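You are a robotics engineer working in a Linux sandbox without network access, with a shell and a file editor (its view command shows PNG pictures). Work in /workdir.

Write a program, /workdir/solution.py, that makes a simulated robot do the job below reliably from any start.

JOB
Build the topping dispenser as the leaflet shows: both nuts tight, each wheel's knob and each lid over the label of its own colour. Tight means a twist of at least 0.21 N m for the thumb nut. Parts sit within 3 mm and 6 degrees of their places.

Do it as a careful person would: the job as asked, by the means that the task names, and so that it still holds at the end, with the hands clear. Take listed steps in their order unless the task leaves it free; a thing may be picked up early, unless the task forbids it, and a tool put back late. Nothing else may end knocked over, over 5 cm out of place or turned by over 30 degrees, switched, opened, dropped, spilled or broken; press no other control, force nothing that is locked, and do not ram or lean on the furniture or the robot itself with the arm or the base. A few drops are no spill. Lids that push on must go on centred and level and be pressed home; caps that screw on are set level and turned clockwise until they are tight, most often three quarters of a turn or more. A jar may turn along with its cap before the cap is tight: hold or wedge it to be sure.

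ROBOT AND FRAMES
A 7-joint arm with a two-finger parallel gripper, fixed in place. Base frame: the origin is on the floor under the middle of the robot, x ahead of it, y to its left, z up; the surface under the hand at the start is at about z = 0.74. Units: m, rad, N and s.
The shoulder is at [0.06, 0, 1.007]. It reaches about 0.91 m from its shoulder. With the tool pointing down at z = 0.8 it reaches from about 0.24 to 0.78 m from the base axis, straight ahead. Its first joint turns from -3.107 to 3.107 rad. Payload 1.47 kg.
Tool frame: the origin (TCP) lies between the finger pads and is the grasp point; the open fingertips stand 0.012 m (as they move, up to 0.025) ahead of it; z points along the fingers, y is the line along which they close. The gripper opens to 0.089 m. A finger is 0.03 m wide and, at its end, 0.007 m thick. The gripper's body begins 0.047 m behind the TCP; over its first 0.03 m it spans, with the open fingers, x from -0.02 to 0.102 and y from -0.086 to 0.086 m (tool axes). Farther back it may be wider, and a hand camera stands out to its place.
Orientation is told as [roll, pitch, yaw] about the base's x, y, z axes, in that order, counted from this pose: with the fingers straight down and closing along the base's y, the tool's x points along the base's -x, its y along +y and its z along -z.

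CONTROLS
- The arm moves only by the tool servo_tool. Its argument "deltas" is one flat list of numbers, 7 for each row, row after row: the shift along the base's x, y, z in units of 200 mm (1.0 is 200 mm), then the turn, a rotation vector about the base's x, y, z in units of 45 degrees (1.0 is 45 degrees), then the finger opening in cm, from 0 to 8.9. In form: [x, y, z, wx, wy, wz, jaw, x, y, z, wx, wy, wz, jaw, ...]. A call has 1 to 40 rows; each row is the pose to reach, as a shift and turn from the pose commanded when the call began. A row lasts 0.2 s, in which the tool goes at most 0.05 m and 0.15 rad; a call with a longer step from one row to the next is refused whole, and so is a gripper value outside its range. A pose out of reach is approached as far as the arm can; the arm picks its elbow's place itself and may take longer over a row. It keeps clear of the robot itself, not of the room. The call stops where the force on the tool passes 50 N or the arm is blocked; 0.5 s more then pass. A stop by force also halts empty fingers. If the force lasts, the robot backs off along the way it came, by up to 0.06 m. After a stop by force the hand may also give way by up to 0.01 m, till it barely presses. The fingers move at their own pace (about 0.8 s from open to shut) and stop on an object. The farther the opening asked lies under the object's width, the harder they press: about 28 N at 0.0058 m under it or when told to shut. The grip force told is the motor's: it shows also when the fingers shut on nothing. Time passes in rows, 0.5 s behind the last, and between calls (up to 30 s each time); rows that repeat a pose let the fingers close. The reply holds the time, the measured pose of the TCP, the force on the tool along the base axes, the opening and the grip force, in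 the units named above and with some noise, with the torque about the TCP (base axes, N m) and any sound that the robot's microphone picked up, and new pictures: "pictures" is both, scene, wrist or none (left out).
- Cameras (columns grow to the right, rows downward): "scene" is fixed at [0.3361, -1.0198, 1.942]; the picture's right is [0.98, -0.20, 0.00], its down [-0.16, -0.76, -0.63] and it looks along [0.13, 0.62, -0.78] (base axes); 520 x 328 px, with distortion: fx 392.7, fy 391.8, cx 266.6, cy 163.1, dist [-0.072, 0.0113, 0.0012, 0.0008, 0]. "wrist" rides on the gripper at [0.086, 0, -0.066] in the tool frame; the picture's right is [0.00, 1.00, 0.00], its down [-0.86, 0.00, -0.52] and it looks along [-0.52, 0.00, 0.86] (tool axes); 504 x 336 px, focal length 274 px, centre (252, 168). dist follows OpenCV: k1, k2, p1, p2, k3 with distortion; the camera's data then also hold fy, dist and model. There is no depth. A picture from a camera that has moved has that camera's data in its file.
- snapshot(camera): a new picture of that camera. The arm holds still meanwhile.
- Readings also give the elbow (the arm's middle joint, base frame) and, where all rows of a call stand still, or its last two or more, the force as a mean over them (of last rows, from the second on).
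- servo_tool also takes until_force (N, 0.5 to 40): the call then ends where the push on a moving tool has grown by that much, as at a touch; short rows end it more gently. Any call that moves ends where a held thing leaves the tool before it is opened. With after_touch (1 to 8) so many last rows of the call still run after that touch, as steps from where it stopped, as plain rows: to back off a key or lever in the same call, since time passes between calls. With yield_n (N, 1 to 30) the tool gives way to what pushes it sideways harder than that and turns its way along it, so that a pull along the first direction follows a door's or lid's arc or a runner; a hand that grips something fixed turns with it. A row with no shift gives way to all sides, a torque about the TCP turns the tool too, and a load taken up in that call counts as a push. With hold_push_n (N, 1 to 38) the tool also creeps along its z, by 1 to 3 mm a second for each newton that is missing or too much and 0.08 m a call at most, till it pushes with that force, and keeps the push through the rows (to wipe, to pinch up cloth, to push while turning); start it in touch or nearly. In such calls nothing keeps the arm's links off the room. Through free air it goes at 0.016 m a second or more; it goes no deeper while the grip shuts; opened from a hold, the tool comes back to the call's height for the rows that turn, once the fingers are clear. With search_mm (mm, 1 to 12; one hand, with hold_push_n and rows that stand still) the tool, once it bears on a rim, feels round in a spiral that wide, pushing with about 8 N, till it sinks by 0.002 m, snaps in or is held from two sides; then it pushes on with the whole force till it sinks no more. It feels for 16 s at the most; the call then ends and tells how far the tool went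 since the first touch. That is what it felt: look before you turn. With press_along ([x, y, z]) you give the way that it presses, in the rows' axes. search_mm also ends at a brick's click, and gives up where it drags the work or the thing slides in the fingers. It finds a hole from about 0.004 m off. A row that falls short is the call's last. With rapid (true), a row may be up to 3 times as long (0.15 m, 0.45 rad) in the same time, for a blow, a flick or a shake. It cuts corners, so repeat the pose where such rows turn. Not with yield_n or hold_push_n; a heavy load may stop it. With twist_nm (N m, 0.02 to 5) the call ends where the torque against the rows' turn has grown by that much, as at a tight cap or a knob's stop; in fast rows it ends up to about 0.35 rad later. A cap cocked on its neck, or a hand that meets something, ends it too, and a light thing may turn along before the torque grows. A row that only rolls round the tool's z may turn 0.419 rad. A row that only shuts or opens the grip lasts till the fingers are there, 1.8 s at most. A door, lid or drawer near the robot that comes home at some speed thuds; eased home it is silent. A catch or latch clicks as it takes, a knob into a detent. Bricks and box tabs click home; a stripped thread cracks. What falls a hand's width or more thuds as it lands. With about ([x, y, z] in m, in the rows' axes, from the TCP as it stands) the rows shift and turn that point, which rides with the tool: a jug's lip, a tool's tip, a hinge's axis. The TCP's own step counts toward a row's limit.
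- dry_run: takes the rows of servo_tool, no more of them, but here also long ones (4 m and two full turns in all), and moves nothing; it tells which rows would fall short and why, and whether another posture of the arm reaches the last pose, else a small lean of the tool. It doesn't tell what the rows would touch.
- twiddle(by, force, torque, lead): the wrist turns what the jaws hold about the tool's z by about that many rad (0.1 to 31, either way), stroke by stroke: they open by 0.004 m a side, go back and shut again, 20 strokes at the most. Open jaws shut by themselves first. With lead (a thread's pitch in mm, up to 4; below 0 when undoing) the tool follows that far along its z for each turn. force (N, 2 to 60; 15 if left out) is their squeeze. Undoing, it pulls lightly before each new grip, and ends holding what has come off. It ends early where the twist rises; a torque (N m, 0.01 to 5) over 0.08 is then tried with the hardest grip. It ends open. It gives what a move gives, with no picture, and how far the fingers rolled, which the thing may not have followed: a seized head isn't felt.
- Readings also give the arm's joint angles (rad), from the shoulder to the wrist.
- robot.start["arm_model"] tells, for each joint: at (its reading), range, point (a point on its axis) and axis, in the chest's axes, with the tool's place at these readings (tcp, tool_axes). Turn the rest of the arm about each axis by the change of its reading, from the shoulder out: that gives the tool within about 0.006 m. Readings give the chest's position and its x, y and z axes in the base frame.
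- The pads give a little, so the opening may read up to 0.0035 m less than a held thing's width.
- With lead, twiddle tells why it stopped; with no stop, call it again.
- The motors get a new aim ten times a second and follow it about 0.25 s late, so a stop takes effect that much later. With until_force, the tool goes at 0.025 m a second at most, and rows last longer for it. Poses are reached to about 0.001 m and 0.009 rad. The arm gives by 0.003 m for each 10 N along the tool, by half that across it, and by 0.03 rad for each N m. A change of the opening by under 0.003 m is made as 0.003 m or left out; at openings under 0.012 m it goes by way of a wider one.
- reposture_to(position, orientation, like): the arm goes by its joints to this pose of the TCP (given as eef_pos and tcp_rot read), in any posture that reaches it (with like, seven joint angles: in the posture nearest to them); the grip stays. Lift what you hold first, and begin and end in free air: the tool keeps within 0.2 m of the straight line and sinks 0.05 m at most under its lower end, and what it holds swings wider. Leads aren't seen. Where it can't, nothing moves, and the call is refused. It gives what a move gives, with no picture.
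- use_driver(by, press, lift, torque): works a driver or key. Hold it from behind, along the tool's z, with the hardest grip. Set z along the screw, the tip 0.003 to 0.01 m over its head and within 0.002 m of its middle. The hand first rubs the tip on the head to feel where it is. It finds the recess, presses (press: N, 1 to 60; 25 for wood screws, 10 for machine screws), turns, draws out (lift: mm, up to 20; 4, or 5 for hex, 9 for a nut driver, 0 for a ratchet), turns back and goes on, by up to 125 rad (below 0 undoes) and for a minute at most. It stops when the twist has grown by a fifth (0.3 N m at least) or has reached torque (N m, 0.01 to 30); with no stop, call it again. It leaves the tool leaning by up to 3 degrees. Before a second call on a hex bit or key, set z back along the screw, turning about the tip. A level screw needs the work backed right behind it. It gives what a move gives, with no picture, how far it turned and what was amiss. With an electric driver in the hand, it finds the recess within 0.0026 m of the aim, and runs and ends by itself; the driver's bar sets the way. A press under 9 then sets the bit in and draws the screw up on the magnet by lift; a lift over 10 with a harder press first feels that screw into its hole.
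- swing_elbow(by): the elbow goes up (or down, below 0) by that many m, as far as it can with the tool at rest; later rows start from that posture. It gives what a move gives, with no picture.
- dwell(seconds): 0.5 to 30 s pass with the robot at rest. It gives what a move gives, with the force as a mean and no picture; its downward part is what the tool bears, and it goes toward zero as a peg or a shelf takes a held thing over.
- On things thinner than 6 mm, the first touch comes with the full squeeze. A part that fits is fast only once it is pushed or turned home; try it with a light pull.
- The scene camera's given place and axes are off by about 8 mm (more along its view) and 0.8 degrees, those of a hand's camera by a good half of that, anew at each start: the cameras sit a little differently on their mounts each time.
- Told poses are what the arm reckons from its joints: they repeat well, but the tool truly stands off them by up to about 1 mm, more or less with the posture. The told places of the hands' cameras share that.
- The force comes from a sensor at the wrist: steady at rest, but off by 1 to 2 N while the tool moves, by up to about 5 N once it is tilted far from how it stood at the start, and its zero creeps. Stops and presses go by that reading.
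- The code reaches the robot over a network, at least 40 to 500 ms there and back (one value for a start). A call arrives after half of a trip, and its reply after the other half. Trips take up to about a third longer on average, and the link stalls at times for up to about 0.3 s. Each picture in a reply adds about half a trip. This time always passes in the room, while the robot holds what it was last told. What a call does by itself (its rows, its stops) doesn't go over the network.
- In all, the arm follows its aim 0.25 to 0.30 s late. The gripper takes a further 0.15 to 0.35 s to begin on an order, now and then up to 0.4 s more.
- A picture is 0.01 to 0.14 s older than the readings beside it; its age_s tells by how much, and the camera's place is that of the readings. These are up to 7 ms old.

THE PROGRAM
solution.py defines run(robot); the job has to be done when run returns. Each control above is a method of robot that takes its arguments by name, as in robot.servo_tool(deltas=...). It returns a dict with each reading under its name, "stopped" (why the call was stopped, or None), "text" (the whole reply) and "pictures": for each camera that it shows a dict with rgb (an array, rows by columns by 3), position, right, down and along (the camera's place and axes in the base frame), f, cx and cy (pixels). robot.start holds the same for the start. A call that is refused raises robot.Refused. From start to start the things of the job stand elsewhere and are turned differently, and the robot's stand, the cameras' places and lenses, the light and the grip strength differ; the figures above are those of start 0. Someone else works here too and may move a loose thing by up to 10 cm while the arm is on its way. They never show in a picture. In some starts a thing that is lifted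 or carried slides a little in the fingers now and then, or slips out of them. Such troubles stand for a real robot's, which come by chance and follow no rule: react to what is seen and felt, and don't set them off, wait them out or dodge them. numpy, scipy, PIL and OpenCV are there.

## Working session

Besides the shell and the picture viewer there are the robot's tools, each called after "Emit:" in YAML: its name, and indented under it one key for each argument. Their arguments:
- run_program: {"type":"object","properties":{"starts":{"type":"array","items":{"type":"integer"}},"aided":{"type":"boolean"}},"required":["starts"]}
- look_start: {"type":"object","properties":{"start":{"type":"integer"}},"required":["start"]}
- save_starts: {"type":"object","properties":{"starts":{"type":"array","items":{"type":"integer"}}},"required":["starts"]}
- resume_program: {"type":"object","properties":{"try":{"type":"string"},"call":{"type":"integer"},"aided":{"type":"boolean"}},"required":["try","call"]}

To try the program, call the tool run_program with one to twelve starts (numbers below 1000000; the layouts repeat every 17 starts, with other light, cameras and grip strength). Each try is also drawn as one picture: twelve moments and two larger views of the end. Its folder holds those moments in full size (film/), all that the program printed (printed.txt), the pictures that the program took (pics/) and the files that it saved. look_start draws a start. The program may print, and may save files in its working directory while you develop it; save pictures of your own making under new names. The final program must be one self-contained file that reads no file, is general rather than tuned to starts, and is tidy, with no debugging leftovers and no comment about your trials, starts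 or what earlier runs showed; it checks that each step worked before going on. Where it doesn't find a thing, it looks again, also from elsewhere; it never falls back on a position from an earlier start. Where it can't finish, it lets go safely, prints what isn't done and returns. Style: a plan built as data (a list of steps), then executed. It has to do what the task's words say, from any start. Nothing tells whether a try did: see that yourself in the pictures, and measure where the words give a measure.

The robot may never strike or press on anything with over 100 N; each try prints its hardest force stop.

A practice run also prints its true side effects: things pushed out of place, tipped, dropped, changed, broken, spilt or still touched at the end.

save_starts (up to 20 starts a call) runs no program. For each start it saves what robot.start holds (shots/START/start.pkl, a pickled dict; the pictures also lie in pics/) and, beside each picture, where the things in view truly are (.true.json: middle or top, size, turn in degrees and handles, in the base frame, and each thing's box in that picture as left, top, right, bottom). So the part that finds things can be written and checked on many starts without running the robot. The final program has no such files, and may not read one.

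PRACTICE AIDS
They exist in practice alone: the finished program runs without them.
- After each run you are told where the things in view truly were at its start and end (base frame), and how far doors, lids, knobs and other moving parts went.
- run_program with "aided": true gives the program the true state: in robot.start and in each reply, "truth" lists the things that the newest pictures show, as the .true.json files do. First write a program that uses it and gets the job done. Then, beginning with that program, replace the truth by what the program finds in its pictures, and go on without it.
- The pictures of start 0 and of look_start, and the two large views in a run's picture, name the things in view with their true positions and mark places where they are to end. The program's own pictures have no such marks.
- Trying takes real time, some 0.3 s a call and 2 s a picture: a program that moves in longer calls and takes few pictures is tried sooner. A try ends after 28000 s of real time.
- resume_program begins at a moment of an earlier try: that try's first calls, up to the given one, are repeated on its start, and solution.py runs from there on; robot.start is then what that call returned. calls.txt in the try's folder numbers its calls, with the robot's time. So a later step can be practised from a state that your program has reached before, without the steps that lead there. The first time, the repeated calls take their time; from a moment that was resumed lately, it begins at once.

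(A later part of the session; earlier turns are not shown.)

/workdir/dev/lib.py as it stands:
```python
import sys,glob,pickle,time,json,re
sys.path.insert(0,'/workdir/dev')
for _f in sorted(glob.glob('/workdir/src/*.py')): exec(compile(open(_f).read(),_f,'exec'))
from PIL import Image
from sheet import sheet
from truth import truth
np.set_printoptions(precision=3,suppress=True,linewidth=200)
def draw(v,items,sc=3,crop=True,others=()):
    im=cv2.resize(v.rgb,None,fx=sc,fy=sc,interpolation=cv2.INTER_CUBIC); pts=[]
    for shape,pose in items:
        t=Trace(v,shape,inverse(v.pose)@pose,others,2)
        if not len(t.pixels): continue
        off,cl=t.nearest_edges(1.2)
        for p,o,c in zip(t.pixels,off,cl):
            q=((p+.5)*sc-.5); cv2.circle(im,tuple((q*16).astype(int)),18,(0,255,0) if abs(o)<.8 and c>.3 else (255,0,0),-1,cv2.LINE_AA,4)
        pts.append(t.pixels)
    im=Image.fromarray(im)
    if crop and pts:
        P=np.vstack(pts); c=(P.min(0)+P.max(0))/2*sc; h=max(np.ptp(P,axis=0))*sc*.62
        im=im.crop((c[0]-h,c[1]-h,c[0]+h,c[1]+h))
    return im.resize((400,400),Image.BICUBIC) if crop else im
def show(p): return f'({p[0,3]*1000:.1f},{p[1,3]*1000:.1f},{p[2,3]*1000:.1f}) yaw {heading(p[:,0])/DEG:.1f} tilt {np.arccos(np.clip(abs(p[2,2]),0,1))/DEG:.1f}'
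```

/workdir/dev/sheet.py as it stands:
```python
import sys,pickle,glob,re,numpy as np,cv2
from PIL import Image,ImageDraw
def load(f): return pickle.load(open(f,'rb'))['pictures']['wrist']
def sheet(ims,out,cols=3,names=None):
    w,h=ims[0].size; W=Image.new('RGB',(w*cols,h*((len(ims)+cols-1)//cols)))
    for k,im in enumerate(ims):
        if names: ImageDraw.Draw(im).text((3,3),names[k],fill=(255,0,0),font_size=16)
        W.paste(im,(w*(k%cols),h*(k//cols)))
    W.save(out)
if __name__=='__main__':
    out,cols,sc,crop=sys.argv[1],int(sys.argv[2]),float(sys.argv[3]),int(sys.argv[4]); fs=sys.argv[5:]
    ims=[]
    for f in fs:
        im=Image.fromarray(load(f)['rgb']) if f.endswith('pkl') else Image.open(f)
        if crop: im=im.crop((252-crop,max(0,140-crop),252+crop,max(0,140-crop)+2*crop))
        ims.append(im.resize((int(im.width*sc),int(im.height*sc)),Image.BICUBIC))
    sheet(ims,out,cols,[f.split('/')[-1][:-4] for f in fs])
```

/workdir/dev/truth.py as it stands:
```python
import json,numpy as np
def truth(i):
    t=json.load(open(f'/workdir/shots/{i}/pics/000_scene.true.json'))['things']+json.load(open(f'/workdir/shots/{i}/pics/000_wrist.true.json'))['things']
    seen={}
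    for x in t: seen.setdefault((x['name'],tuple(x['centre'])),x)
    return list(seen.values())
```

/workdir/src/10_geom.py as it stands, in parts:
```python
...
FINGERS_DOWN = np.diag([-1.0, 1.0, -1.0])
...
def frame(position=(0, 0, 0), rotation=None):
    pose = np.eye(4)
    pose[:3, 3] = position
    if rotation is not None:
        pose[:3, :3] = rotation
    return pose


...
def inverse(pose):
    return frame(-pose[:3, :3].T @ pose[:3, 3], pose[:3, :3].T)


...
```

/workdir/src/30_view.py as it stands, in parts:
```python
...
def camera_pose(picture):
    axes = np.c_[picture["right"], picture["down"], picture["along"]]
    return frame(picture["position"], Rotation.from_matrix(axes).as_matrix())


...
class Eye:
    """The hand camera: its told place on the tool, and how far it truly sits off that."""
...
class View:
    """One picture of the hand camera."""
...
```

Emit:
run_program:
  starts: [0,5,10,13]
  aided: true

```text
start 0: the program ran to its end; ended at 56 s after 41 calls; force stops 0; side effects: none; picture: runs/008_start0/film.png
truly, at the start (base frame, m): dispenser stand middle [0.502, -0.001, 0.801], turned -80.0 degrees; crumb tray middle [0.544, -0.352, 0.748], turned -80.0 degrees; tray grate middle [0.654, -0.372, 0.749], turned -63.0 degrees; bridge plate middle [0.387, -0.041, 0.756], turned -79.0 degrees; chute middle [0.308, 0.403, 0.77], turned -67.0 degrees; purple paddle wheel middle [0.553, -0.56, 0.757], turned 179.0 degrees; purple hopper lid middle [0.639, 0.061, 0.752], turned -55.0 degrees; chute middle [0.616, 0.294, 0.77], turned 116.0 degrees; orange paddle wheel middle [0.44, -0.467, 0.757], turned -76.0 degrees; hopper middle [0.344, 0.203, 0.789], turned -2.0 degrees; orange hopper lid middle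 [0.718, 0.437, 0.752], turned -143.0 degrees; chute middle [0.326, 0.293, 0.77], turned 4.0 degrees; green paddle wheel middle [0.438, -0.32, 0.757], turned -27.0 degrees; hopper middle [0.489, 0.229, 0.789], turned -86.0 degrees; green hopper lid middle [0.415, 0.345, 0.752], turned -79.0 degrees; thumb nut middle [0.668, -0.027, 0.748], turned 158.0 degrees
truly, at the end (base frame, m): dispenser stand middle [0.502, -0.001, 0.801], turned -80.0 degrees; crumb tray middle [0.544, -0.352, 0.748], turned -80.0 degrees; tray grate middle [0.654, -0.372, 0.749], turned -63.0 degrees; bridge plate middle [0.387, -0.041, 0.756], turned -79.0 degrees; chute middle [0.308, 0.403, 0.77], turned -67.0 degrees; purple paddle wheel middle [0.553, -0.56, 0.757], turned 179.0 degrees; hopper middle [0.521, 0.353, 0.789], turned 9.0 degrees; purple hopper lid middle [0.639, 0.061, 0.752], turned -55.0 degrees; chute middle [0.616, 0.294, 0.77], turned 116.0 degrees; orange paddle wheel middle [0.44, -0.467, 0.757], turned -76.0 degrees; hopper middle [0.344, 0.203, 0.789], turned -2.0 degrees; orange hopper lid middle [0.718, 0.437, 0.752], turned -143.0 degrees; chute middle [0.326, 0.293, 0.77], turned 4.0 degrees; green paddle wheel middle [0.438, -0.32, 0.757], turned -27.0 degrees; hopper middle [0.489, 0.229, 0.789], turned -86.0 degrees; green hopper lid middle [0.415, 0.345, 0.752], turned -79.0 degrees
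0, 'tilt': 0, 'foot_top_z': [0.74, 0.765]}], 'pictures': {}}
{'stopped': None, 'text': 'every row is in reach', 'every row is in reach': '', 'truth': [{'name': 'dispenser stand', 'centre': [0.502, -0.001, 0.801], 'size': [0.336, 0.124, 0.122], 'yaw': -80.0, 'tilt': 0, 'foot_top_z': [0.74, 0.862]}, {'name': 'crumb tray', 'centre': [0.544, -0.352, 0.748], 'size': [0.242, 0.058, 0.016], 'yaw': -80.0, 'tilt': 0, 'foot_top_z': [0.74, 0.756]}, {'name': 'tray grate', 'centre': [0.654, -0.372, 0.749], 'size': [0.235, 0.051, 0.018], 'yaw': -63.0, 'tilt': 0, 'foot_top_z': [0.74, 0.758]}, {'name': 'bridge plate', 'centre': [0.387, -0.041, 0.756], 'size': [0.326, 0.058, 0.008], 'yaw': -79.0, 'tilt': 0, 'foot_top_z': [0.752, 0.76]}, {'name': 'chute', 'centre': [0.308, 0.403, 0.77], 'size': [0.052, 0.058, 0.06], 'yaw': -67.0, 'tilt': 0, 'foot_top_z': [0.74, 0.8]}, {'name': 'purple paddle wheel', 'centre': [0.553, -0.56, 0.757], 'size': [0.038, 0.086, 0.034], 'yaw': 179.0, 'tilt': 0, 'foot_top_z': [0.74, 0.774]}, {'name': 'hopper', 'centre': [0.521, 0.353, 0.789], 'size': [0.059, 0.065, 0.098], 'yaw': 9.0, 'tilt': 0, 'foot_top_z': [0.74, 0.838]}, {'name': 'purple hopper lid', 'centre': [0.639, 0.061, 0.752], 'size': [0.059, 0.065, 0.025], 'yaw': -55.0, 'tilt': 0, 'foot_top_z': [0.74, 0.765]}, {'name': 'chute', 'centre': [0.616, 0.294, 0.77], 'size': [0.052, 0.058, 0.06], 'yaw': 116.0, 'tilt': 0, 'foot_top_z': [0.74, 0.8]}, {'name': 'orange paddle wheel', 'centre': [0.44, -0.467, 0.757], 'size': [0.038, 0.086, 0.034], 'yaw': -76.0, 'tilt': 0, 'foot_top_z': [0.74, 0.774]}, {'name': 'hopper', 'centre': [0.344, 0.203, 0.789], 'size': [0.059, 0.065, 0.098], 'yaw': -2.0, 'tilt': 0, 'foot_top_z': [0.74, 0.838]}, {'name': 'orange hopper lid', 'centre': [0.718, 0.437, 0.752], 'size': [0.059, 0.065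, 0.025], 'yaw': -143.0, 'tilt': 0, 'foot_top_z': [0.74, 0.765]}, {'name': 'chute', 'centre': [0.326, 0.293, 0.77], 'size': [0.052, 0.058, 0.06], 'yaw': 4.0, 'tilt': 0, 'foot_top_z': [0.74, 0.8]}, {'name': 'green paddle wheel', 'centre': [0.438, -0.32, 0.757], 'size': [0.038, 0.086, 0.034], 'yaw': -27.0, 'tilt': 0, 'foot_top_z': [0.74, 0.774]}, {'name': 'hopper', 'centre': [0.489, 0.229, 0.789], 'size': [0.059, 0.065, 0.098], 'yaw': -86.0, 'tilt': 0, 'foot_top_z': [0.74, 0.838]}, {'name': 'green hopper lid', 'centre': [0.415, 0.345, 0.752], 'size': [0.059, 0.065, 0.025], 'yaw': -79.0, 'tilt': 0, 'foot_top_z': [0.74, 0.765]}], 'pictures': {}}
calls 41 wall 36 in calls 36 in pictures 8 18

start 5: the program ran to its end; ended at 69 s after 41 calls; force stops 0; side effects: none; picture: runs/008_start5/film.png
truly, at the start (base frame, m): dispenser stand middle [0.569, 0.089, 0.801], turned -89.0 degrees; crumb tray middle [0.589, -0.253, 0.748], turned -86.0 degrees; tray grate middle [0.772, -0.286, 0.749], turned 173.0 degrees; bridge plate middle [0.407, 0.061, 0.756], turned -82.0 degrees; chute middle [0.345, 0.475, 0.77], turned 47.0 degrees; purple paddle wheel middle [0.483, -0.267, 0.757], turned 111.0 degrees; hopper middle [0.644, 0.533, 0.789], turned -173.0 degrees; purple hopper lid middle [0.37, 0.29, 0.752], turned 142.0 degrees; chute middle [0.385, 0.388, 0.77], turned 11.0 degrees; orange paddle wheel middle [0.482, -0.419, 0.757], turned -167.0 degrees; hopper middle [0.754, 0.348, 0.789], turned 25.0 degrees; orange hopper lid middle [0.553, 0.486, 0.752], turned 34.0 degrees; chute middle [0.695, 0.169, 0.77], turned 163.0 degrees; green paddle wheel middle [0.462, -0.152, 0.757], turned -112.0 degrees; hopper middle [0.636, 0.366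, 0.789], turned -112.0 degrees; green hopper lid middle [0.479, 0.326, 0.752], turned 57.0 degrees
truly, at the end (base frame, m): dispenser stand middle [0.569, 0.089, 0.801], turned -89.0 degrees; crumb tray middle [0.589, -0.253, 0.748], turned -86.0 degrees; tray grate middle [0.772, -0.286, 0.749], turned 173.0 degrees; bridge plate middle [0.407, 0.061, 0.756], turned -82.0 degrees; chute middle [0.345, 0.475, 0.77], turned 47.0 degrees; purple paddle wheel middle [0.483, -0.267, 0.757], turned 111.0 degrees; purple hopper lid middle [0.37, 0.29, 0.752], turned 142.0 degrees; chute middle [0.385, 0.388, 0.77], turned 11.0 degrees; orange paddle wheel middle [0.482, -0.419, 0.757], turned -167.0 degrees; hopper middle [0.754, 0.348, 0.789], turned 25.0 degrees; orange hopper lid middle [0.553, 0.486, 0.752], turned 34.0 degrees; chute middle [0.695, 0.169, 0.77], turned 163.0 degrees; green paddle wheel middle [0.462, -0.152, 0.757], turned -112.0 degrees; hopper middle [0.636, 0.366, 0.789], turned -112.0 degrees; green hopper lid middle [0.479, 0.326, 0.752], turned 57.0 degrees; thumb nut middle [0.751, 0.041, 0.748], turned 9.0 degrees
'tilt': 0, 'foot_top_z': [0.74, 0.765]}], 'pictures': {}}
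{'stopped': None, 'text': 'every row is in reach', 'every row is in reach': '', 'truth': [{'name': 'dispenser stand', 'centre': [0.569, 0.089, 0.801], 'size': [0.336, 0.124, 0.122], 'yaw': -89.0, 'tilt': 0, 'foot_top_z': [0.74, 0.862]}, {'name': 'crumb tray', 'centre': [0.589, -0.253, 0.748], 'size': [0.242, 0.058, 0.016], 'yaw': -86.0, 'tilt': 0, 'foot_top_z': [0.74, 0.756]}, {'name': 'tray grate', 'centre': [0.772, -0.286, 0.749], 'size': [0.235, 0.051, 0.018], 'yaw': 173.0, 'tilt': 0, 'foot_top_z': [0.74, 0.758]}, {'name': 'bridge plate', 'centre': [0.407, 0.061, 0.756], 'size': [0.326, 0.058, 0.008], 'yaw': -82.0, 'tilt': 0, 'foot_top_z': [0.752, 0.76]}, {'name': 'chute', 'centre': [0.345, 0.475, 0.77], 'size': [0.052, 0.058, 0.06], 'yaw': 47.0, 'tilt': 0, 'foot_top_z': [0.74, 0.8]}, {'name': 'purple paddle wheel', 'centre': [0.483, -0.267, 0.757], 'size': [0.038, 0.086, 0.034], 'yaw': 111.0, 'tilt': 0, 'foot_top_z': [0.74, 0.774]}, {'name': 'hopper', 'centre': [0.644, 0.533, 0.789], 'size': [0.059, 0.065, 0.098], 'yaw': -173.0, 'tilt': 0, 'foot_top_z': [0.74, 0.838]}, {'name': 'purple hopper lid', 'centre': [0.37, 0.29, 0.752], 'size': [0.059, 0.065, 0.025], 'yaw': 142.0, 'tilt': 0, 'foot_top_z': [0.74, 0.765]}, {'name': 'chute', 'centre': [0.385, 0.388, 0.77], 'size': [0.052, 0.058, 0.06], 'yaw': 11.0, 'tilt': 0, 'foot_top_z': [0.74, 0.8]}, {'name': 'orange paddle wheel', 'centre': [0.482, -0.419, 0.757], 'size': [0.038, 0.086, 0.034], 'yaw': -167.0, 'tilt': 0, 'foot_top_z': [0.74, 0.774]}, {'name': 'hopper', 'centre': [0.754, 0.348, 0.789], 'size': [0.059, 0.065, 0.098], 'yaw': 25.0, 'tilt': 0, 'foot_top_z': [0.74, 0.838]}, {'name': 'orange hopper lid', 'centre': [0.553, 0.486, 0.752], 'size': [0.059, 0.065, 0.025], 'yaw': 34.0, 'tilt': 0, 'foot_top_z': [0.74, 0.765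]}, {'name': 'chute', 'centre': [0.695, 0.169, 0.77], 'size': [0.052, 0.058, 0.06], 'yaw': 163.0, 'tilt': 0, 'foot_top_z': [0.74, 0.8]}, {'name': 'green paddle wheel', 'centre': [0.462, -0.152, 0.757], 'size': [0.038, 0.086, 0.034], 'yaw': -112.0, 'tilt': 0, 'foot_top_z': [0.74, 0.774]}, {'name': 'hopper', 'centre': [0.636, 0.366, 0.789], 'size': [0.059, 0.065, 0.098], 'yaw': -112.0, 'tilt': 0, 'foot_top_z': [0.74, 0.838]}, {'name': 'green hopper lid', 'centre': [0.479, 0.326, 0.752], 'size': [0.059, 0.065, 0.025], 'yaw': 57.0, 'tilt': 0, 'foot_top_z': [0.74, 0.765]}], 'pictures': {}}
calls 41 wall 42 in calls 42 in pictures 10 18

start 10: the program ran to its end; ended at 73 s after 41 calls; force stops 0; side effects: none; picture: runs/008_start10/film.png
truly, at the start (base frame, m): dispenser stand middle [0.501, -0.221, 0.801], turned -132.0 degrees; crumb tray middle [0.326, -0.501, 0.748], turned -126.0 degrees; tray grate middle [0.407, -0.558, 0.749], turned 53.0 degrees; bridge plate middle [0.358, -0.154, 0.755], turned -146.0 degrees; chute middle [0.881, -0.02, 0.77], turned 0.0 degrees; purple paddle wheel middle [0.252, -0.41, 0.757], turned -157.0 degrees; hopper middle [0.81, 0.067, 0.789], turned -88.0 degrees; purple hopper lid middle [0.661, -0.279, 0.752], turned 68.0 degrees; chute middle [0.508, 0.061, 0.77], turned -8.0 degrees; orange paddle wheel middle [0.174, -0.341, 0.757], turned 127.0 degrees; hopper middle [0.83, -0.167, 0.789], turned 14.0 degrees; orange hopper lid middle [0.699, 0.184, 0.752], turned 163.0 degrees; chute middle [0.584, 0.004, 0.77], turned -117.0 degrees; green paddle wheel middle [0.542, -0.421, 0.757], turned 45.0 degrees; hopper middle [0.753, -0.059, 0.789], turned 6.0 degrees; green hopper lid middle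 [0.628, 0.115, 0.752], turned -117.0 degrees
truly, at the end (base frame, m): dispenser stand middle [0.501, -0.221, 0.801], turned -132.0 degrees; crumb tray middle [0.326, -0.501, 0.748], turned -126.0 degrees; tray grate middle [0.407, -0.558, 0.749], turned 53.0 degrees; bridge plate middle [0.358, -0.154, 0.755], turned -146.0 degrees; chute middle [0.881, -0.02, 0.77], turned 0.0 degrees; hopper middle [0.81, 0.067, 0.789], turned -88.0 degrees; purple hopper lid middle [0.661, -0.279, 0.752], turned 68.0 degrees; chute middle [0.508, 0.061, 0.77], turned -8.0 degrees; orange paddle wheel middle [0.174, -0.341, 0.757], turned 127.0 degrees; hopper middle [0.83, -0.167, 0.789], turned 14.0 degrees; orange hopper lid middle [0.699, 0.184, 0.752], turned 163.0 degrees; chute middle [0.584, 0.004, 0.77], turned -117.0 degrees; green paddle wheel middle [0.542, -0.421, 0.757], turned 45.0 degrees; hopper middle [0.753, -0.059, 0.789], turned 6.0 degrees; green hopper lid middle [0.628, 0.115, 0.752], turned -117.0 degrees; thumb nut middle [0.735, -0.185, 0.748], turned -115.0 degrees
lt': 0, 'foot_top_z': [0.74, 0.765]}], 'pictures': {}}
{'stopped': None, 'text': 'every row is in reach', 'every row is in reach': '', 'truth': [{'name': 'dispenser stand', 'centre': [0.501, -0.221, 0.801], 'size': [0.336, 0.124, 0.122], 'yaw': -132.0, 'tilt': 0, 'foot_top_z': [0.74, 0.862]}, {'name': 'crumb tray', 'centre': [0.326, -0.501, 0.748], 'size': [0.242, 0.058, 0.016], 'yaw': -126.0, 'tilt': 0, 'foot_top_z': [0.74, 0.756]}, {'name': 'tray grate', 'centre': [0.407, -0.558, 0.749], 'size': [0.235, 0.051, 0.018], 'yaw': 53.0, 'tilt': 0, 'foot_top_z': [0.74, 0.758]}, {'name': 'bridge plate', 'centre': [0.358, -0.154, 0.755], 'size': [0.326, 0.058, 0.008], 'yaw': -146.0, 'tilt': 11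, 'foot_top_z': [0.74, 0.771]}, {'name': 'chute', 'centre': [0.881, -0.02, 0.77], 'size': [0.052, 0.058, 0.06], 'yaw': 0.0, 'tilt': 0, 'foot_top_z': [0.74, 0.8]}, {'name': 'purple paddle wheel', 'centre': [0.252, -0.41, 0.757], 'size': [0.038, 0.086, 0.034], 'yaw': -157.0, 'tilt': 0, 'foot_top_z': [0.74, 0.774]}, {'name': 'hopper', 'centre': [0.81, 0.067, 0.789], 'size': [0.059, 0.065, 0.098], 'yaw': -88.0, 'tilt': 0, 'foot_top_z': [0.74, 0.838]}, {'name': 'purple hopper lid', 'centre': [0.661, -0.279, 0.752], 'size': [0.059, 0.065, 0.025], 'yaw': 68.0, 'tilt': 0, 'foot_top_z': [0.74, 0.765]}, {'name': 'chute', 'centre': [0.508, 0.061, 0.77], 'size': [0.052, 0.058, 0.06], 'yaw': -8.0, 'tilt': 0, 'foot_top_z': [0.74, 0.8]}, {'name': 'orange paddle wheel', 'centre': [0.174, -0.341, 0.757], 'size': [0.038, 0.086, 0.034], 'yaw': 127.0, 'tilt': 0, 'foot_top_z': [0.74, 0.774]}, {'name': 'hopper', 'centre': [0.83, -0.167, 0.789], 'size': [0.059, 0.065, 0.098], 'yaw': 14.0, 'tilt': 0, 'foot_top_z': [0.74, 0.838]}, {'name': 'orange hopper lid', 'centre': [0.699, 0.184, 0.752], 'size': [0.059, 0.065, 0.025], 'yaw': 163.0, 'tilt': 0, 'foot_top_z': [0.74, 0.765]}, {'name': 'chute', 'centre': [0.584, 0.004, 0.77], 'size': [0.052, 0.058, 0.06], 'yaw': -117.0, 'tilt': 0, 'foot_top_z': [0.74, 0.8]}, {'name': 'green paddle wheel', 'centre': [0.542, -0.421, 0.757], 'size': [0.038, 0.086, 0.034], 'yaw': 45.0, 'tilt': 0, 'foot_top_z': [0.74, 0.774]}, {'name': 'hopper', 'centre': [0.753, -0.059, 0.789], 'size': [0.059, 0.065, 0.098], 'yaw': 6.0, 'tilt': 0, 'foot_top_z': [0.74, 0.838]}, {'name': 'green hopper lid', 'centre': [0.628, 0.115, 0.752], 'size': [0.059, 0.065, 0.025], 'yaw': -117.0, 'tilt': 0, 'foot_top_z': [0.74, 0.765]}], 'pictures': {}}
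calls 41 wall 43 in calls 43 in pictures 11 18

start 13: the program ran to its end; ended at 69 s after 41 calls; force stops 0; side effects: none; picture: runs/008_start13/film.png
truly, at the start (base frame, m): dispenser stand middle [0.343, -0.383, 0.801], turned -143.0 degrees; crumb tray middle [0.024, -0.592, 0.748], turned -142.0 degrees; tray grate middle [0.117, -0.632, 0.749], turned -146.0 degrees; bridge plate middle [0.249, -0.28, 0.756], turned -143.0 degrees; chute middle [0.759, -0.431, 0.77], turned -49.0 degrees; purple paddle wheel middle [0.042, -0.483, 0.757], turned 123.0 degrees; hopper middle [0.579, -0.027, 0.789], turned -131.0 degrees; purple hopper lid middle [0.379, -0.55, 0.752], turned 72.0 degrees; chute middle [0.5, -0.097, 0.77], turned 153.0 degrees; orange paddle wheel middle [-0.118, -0.559, 0.757], turned 157.0 degrees; hopper middle [0.645, -0.356, 0.789], turned 23.0 degrees; orange hopper lid middle [0.662, -0.158, 0.752], turned -51.0 degrees; chute middle [0.421, -0.14, 0.77], turned -135.0 degrees; green paddle wheel middle [0.027, -0.394, 0.757], turned 45.0 degrees; hopper middle [0.69, -0.258, 0.789], turned 128.0 degrees; green hopper lid middle [0.544, -0.24, 0.752], turned -9.0 degrees
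truly, at the end (base frame, m): dispenser stand middle [0.343, -0.383, 0.801], turned -143.0 degrees; crumb tray middle [0.024, -0.592, 0.748], turned -142.0 degrees; tray grate middle [0.117, -0.632, 0.749], turned -146.0 degrees; bridge plate middle [0.249, -0.28, 0.756], turned -143.0 degrees; chute middle [0.759, -0.431, 0.77], turned -49.0 degrees; purple paddle wheel middle [0.042, -0.483, 0.757], turned 123.0 degrees; hopper middle [0.579, -0.027, 0.789], turned -131.0 degrees; purple hopper lid middle [0.379, -0.55, 0.752], turned 72.0 degrees; chute middle [0.5, -0.097, 0.77], turned 153.0 degrees; orange paddle wheel middle [-0.118, -0.559, 0.757], turned 157.0 degrees; hopper middle [0.645, -0.356, 0.789], turned 23.0 degrees; orange hopper lid middle [0.662, -0.158, 0.752], turned -51.0 degrees; chute middle [0.421, -0.14, 0.77], turned -135.0 degrees; green paddle wheel middle [0.027, -0.394, 0.757], turned 45.0 degrees; hopper middle [0.69, -0.258, 0.789], turned 128.0 degrees; green hopper lid middle [0.544, -0.24, 0.752], turned -9.0 degrees
'tilt': 0, 'foot_top_z': [0.74, 0.756]}], 'pictures': {}}
{'stopped': None, 'text': 'every row is in reach', 'every row is in reach': '', 'truth': [{'name': 'dispenser stand', 'centre': [0.343, -0.383, 0.801], 'size': [0.336, 0.124, 0.122], 'yaw': -143.0, 'tilt': 0, 'foot_top_z': [0.74, 0.862]}, {'name': 'crumb tray', 'centre': [0.024, -0.592, 0.748], 'size': [0.242, 0.058, 0.016], 'yaw': -142.0, 'tilt': 0, 'foot_top_z': [0.74, 0.756]}, {'name': 'tray grate', 'centre': [0.117, -0.632, 0.749], 'size': [0.235, 0.051, 0.018], 'yaw': -146.0, 'tilt': 0, 'foot_top_z': [0.74, 0.758]}, {'name': 'bridge plate', 'centre': [0.249, -0.28, 0.756], 'size': [0.326, 0.058, 0.008], 'yaw': -143.0, 'tilt': 0, 'foot_top_z': [0.752, 0.76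]}, {'name': 'chute', 'centre': [0.759, -0.431, 0.77], 'size': [0.052, 0.058, 0.06], 'yaw': -49.0, 'tilt': 0, 'foot_top_z': [0.74, 0.8]}, {'name': 'purple paddle wheel', 'centre': [0.042, -0.483, 0.757], 'size': [0.038, 0.086, 0.034], 'yaw': 123.0, 'tilt': 0, 'foot_top_z': [0.74, 0.774]}, {'name': 'hopper', 'centre': [0.579, -0.027, 0.789], 'size': [0.059, 0.065, 0.098], 'yaw': -131.0, 'tilt': 0, 'foot_top_z': [0.74, 0.838]}, {'name': 'purple hopper lid', 'centre': [0.379, -0.55, 0.752], 'size': [0.059, 0.065, 0.025], 'yaw': 72.0, 'tilt': 0, 'foot_top_z': [0.74, 0.765]}, {'name': 'chute', 'centre': [0.5, -0.097, 0.77], 'size': [0.052, 0.058, 0.06], 'yaw': 153.0, 'tilt': 0, 'foot_top_z': [0.74, 0.8]}, {'name': 'orange paddle wheel', 'centre': [-0.118, -0.559, 0.757], 'size': [0.038, 0.086, 0.034], 'yaw': 157.0, 'tilt': 0, 'foot_top_z': [0.74, 0.774]}, {'name': 'hopper', 'centre': [0.645, -0.356, 0.789], 'size': [0.059, 0.065, 0.098], 'yaw': 23.0, 'tilt': 0, 'foot_top_z': [0.74, 0.838]}, {'name': 'orange hopper lid', 'centre': [0.662, -0.158, 0.752], 'size': [0.059, 0.065, 0.025], 'yaw': -51.0, 'tilt': 0, 'foot_top_z': [0.74, 0.765]}, {'name': 'chute', 'centre': [0.421, -0.14, 0.77], 'size': [0.052, 0.058, 0.06], 'yaw': -135.0, 'tilt': 0, 'foot_top_z': [0.74, 0.8]}, {'name': 'hopper', 'centre': [0.69, -0.258, 0.789], 'size': [0.059, 0.065, 0.098], 'yaw': 128.0, 'tilt': 0, 'foot_top_z': [0.74, 0.838]}, {'name': 'green hopper lid', 'centre': [0.544, -0.24, 0.752], 'size': [0.059, 0.065, 0.025], 'yaw': -9.0, 'tilt': 0, 'foot_top_z': [0.74, 0.765]}, {'name': 'thumb nut', 'centre': [0.461, -0.495, 0.748], 'size': [0.03, 0.03, 0.016], 'yaw': 137.0, 'tilt': 0, 'foot_top_z': [0.74, 0.756]}], 'pictures': {}}
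calls 41 wall 41 in calls 41 in pictures 11 18
```

```bash
cd /workdir && cut -c1-420 runs/008_start10/printed.txt | head -19; cat >> dev/lib.py <<'E'
def load_log(d):
    L=pickle.load(open(f'/workdir/runs/{d}/log.pkl','rb'))
    for l in L:
        for p in l.get('reply',{}).get('pictures',{}).values(): p['rgb']=cv2.imdecode(p['rgb'],1)
    return L
def log_views(d):
    L=load_log(d); s=L[0]['reply']
    tool=frame(s['eef_pos'],Rotation.from_euler('xyz',s['tcp_rot']).as_matrix()@FINGERS_DOWN)
    eye=Eye(inverse(tool)@camera_pose(s['pictures']['wrist'])); op=s['opening']; V=[]
    for l in L[1:]:
        if 'reply' not in l: continue
        op=l['reply'].get('opening',op)
        if 'wrist' in l['reply']['pictures']:
            v=View(l['reply']['pictures']['wrist'],eye,op); v.n=l['n']; v.truth=l['reply'].get('truth'); V.append(v)
    return L,eye,V
E
python -c "
exec(open('dev/lib.py').read())
L,eye,V=log_views('008_start5')
sheet([Image.fromarray(v.rgb) for v in V[:16]],'v/a.png',4)
"
```

```text
(-4.6,-556.1,1050.0) yaw 173.4 tilt 12.0 err [-0.426 -0.189  0.799] settle [-0.982  0.092  0.199] [-0.083  0.114 -0.021] [-1.059, 0.365, -0.686, 1.433, 0.019, 1.421, 1.543] [1.69] [0.101, -0.1401, 1.266] [[ 0.056 -0.136  1.272]]
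(217.9,-537.2,1050.0) yaw -163.6 tilt 12.0 err [-0.379  0.546  0.671] settle [-0.746 -0.557  0.771] [-0.069 -0.163  0.019] [-0.761, 0.323, -0.538, 1.456, -0.052, 1.403, 1.587] [1.69] [0.1401, -0.1128, 1.271] [[ 0.11  -0.126  1.272]]
(415.3,-432.9,1050.0) yaw -140.6 tilt 12.0 err [-1.533 -0.436  0.288] settle [ 0.412  0.508 -0.612] [ 0.054 -0.107  0.159] [-0.548, 0.304, -0.311, 1.442, -0.115, 1.417, 1.63] [1.69] [0.1669, -0.084, 1.272] [[ 0.155 -0.097  1.272]]
(556.3,-259.7,1050.0) yaw -117.6 tilt 12.0 err [ 0.94   0.218 -0.892] settle [0.732 0.947 0.208] [ 0.051 -0.188  0.087] [-0.278, 0.305, -0.143, 1.431, -0.171, 1.429, 1.665] [1.69] [0.1899, -0.0448, 1.2711] [[ 0.186 -0.052  1.272]]
(618.4,-45.2,1050.0) yaw -94.6 tilt 12.0 err [0.798 0.687 0.45 ] settle [0.162 0.108 0.35 ] [ 0.12  -0.163  0.127] [-0.01, 0.3, 0.023, 1.429, -0.218, 1.435, 1.696] [1.69] [0.197, -0.0001, 1.2711] [[0.196 0.001 1.272]]
(591.7,176.5,1050.0) yaw -71.6 tilt 12.0 err [-0.441 -0.058  0.134] settle [-0.147  0.356  0.034] [ 0.108 -0.129  0.139] [0.255, 0.302, 0.188, 1.433, -0.267, 1.443, 1.724] [1.69] [0.1892, 0.0441, 1.2709] [[0.185 0.054 1.272]]
(467.4,384.6,1050.0) yaw 133.4 tilt 12.0 err [ 0.338  0.582 -0.029] settle [0.19  0.289 0.371] [ 0.022 -0.054 -0.088] [-0.005, 0.407, 0.871, 1.443, -0.098, 1.412, -1.492] [-1.69] [0.2071, 0.0387, 1.263] [[0.167 0.084 1.272]]
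(585.2,195.0,1050.0) yaw 110.4 tilt 12.0 err [0.006 0.073 1.014] settle [ 0.221 -0.172 -0.286] [-0.127 -0.054  0.082] [-0.286, 0.367, 0.705, 1.433, -0.023, 1.421, -1.539] [-1.69] [0.2061, -0.0081, 1.2661] [[0.191 0.036 1.272]]
(619.6,-25.7,1050.0) yaw 87.4 tilt 12.0 err [ 0.573 -0.264 -0.948] settle [ 0.079 -0.037 -0.348] [ 0.026 -0.028  0.09 ] [-0.55, 0.332, 0.518, 1.44, 0.051, 1.412, -1.585] [-1.69] [0.192, -0.0502, 1.2691] [[ 0.195 -0.018  1.272]]
(565.1,-242.2,1050.0) yaw 64.4 tilt 12.0 err [ 0.907  0.562 -0.266] settle [ 0.363  0.063 -0.166] [ 0.155 -0.037  0.099] [-0.836, 0.321, 0.38, 1.429, 0.086, 1.426, -1.607] [-1.69] [0.1669, -0.09, 1.2698] [[ 0.177 -0.069  1.272]]
(430.2,-420.2,1050.0) yaw 41.4 tilt 12.0 err [-0.108 -0.089  0.01 ] settle [ 0.831  0.212 -0.39 ] [ 0.132 -0.118  0.154] [-1.084, 0.297, 0.18, 1.442, 0.159, 1.421, -1.662] [-1.69] [0.132, -0.1151, 1.272] [[ 0.141 -0.109  1.272]]
(236.6,-531.4,1050.0) yaw 18.4 tilt 12.0 err [ 0.607  0.692 -0.047] settle [1.097 0.122 0.153] [ 0.07 -0.09  0.13] [-1.318, 0.291, -0.026, 1.443, 0.22, 1.428, -1.696] [-1.69] [0.092, -0.1309, 1.2719] [[ 0.092 -0.132  1.272]]
(485.2,-196.8,991.7) yaw 123.4 tilt 0.0 err [ 1.187 -1.133 -0.126] settle [ 0.138  0.247 -0.098] [0.057 0.031 0.016] [-0.819, -0.016, 0.379, 1.986, 0.009, 1.169, -2.59] [-2.587] [0.1041, -0.0189, 1.3009] [[ 0.103 -0.02   1.301]]
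(472.7,-277.6,984.1) yaw 63.4 tilt 25.0 err [-0.253  0.056 -0.554] settle [ 0.527  0.07  -0.044] [ 0.096 -0.103  0.19 ] [-1.065, 0.18, 0.309, 1.812, 0.377, 1.311, -1.988] [-2.024] [0.1228, -0.081, 1.2862] [[ 0.132 -0.071  1.287]]
(548.7,-209.7,958.2) yaw 13.4 tilt 10.0 err [ 0.755  0.478 -0.024] settle [-0.109 -0.063 -0.188] [ 0.168 -0.179  0.098] [-0.593, 0.349, 0.279, 1.606, -0.192, 1.358, -0.508] [-0.566] [0.1899, -0.071, 1.265] [[ 0.195 -0.051  1.267]]
(463.2,-193.0,948.9) yaw -36.6 tilt 20.0 err [-0.425 -0.885  0.219] settle [-0.073 -0.536 -0.09 ] [ 0.008 -0.136  0.06 ] [-0.646, -0.272, 0.218, 2.494, -0.028, 0.571, 0.239] [0.318] [0.0429, 0.0269, 1.3033] [[0.037 0.011 1.303]]
(498.2,-230.2,945.6) yaw -106.6 tilt 0.0 err [-0.389  0.083 -0.365] settle [-0.233  0.269  0.125] [-0.16  -0.132  0.322] [-0.719, 0.108, 0.243, 1.979, -0.03, 1.059, 1.401] [1.377] [0.1299, -0.045, 1.293] [[ 0.133 -0.038  1.293]]
(547.1,-218.2,968.9) yaw -176.6 tilt 20.0 err [0.164 0.444 0.505] settle [ 0.158  0.62  -0.126] [0.073 0.008 0.249] [-0.475, 0.508, 0.166, 1.325, -0.204, 1.644, 2.784] [2.741] [0.2309, -0.078, 1.2381] [[ 0.235 -0.065  1.239]]
{'stopped': None, 'text': 'would fall short: row 2 (row 2: the arm is stretched; short by 0.529 m and 0.0 rad; no clear posture reaches the last pose from here)', 'would fall short': 'row 2 (row 2: the arm is stretched; short by 0.529 m and 0.0 rad; no clear posture reaches the last pose from here)', 'truth': [{'name': 'dispenser stand', 'centre': [0.501, -0.221, 0.801], 'size': [0.336, 0.124, 0.122], 'yaw': -132.0, 
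```

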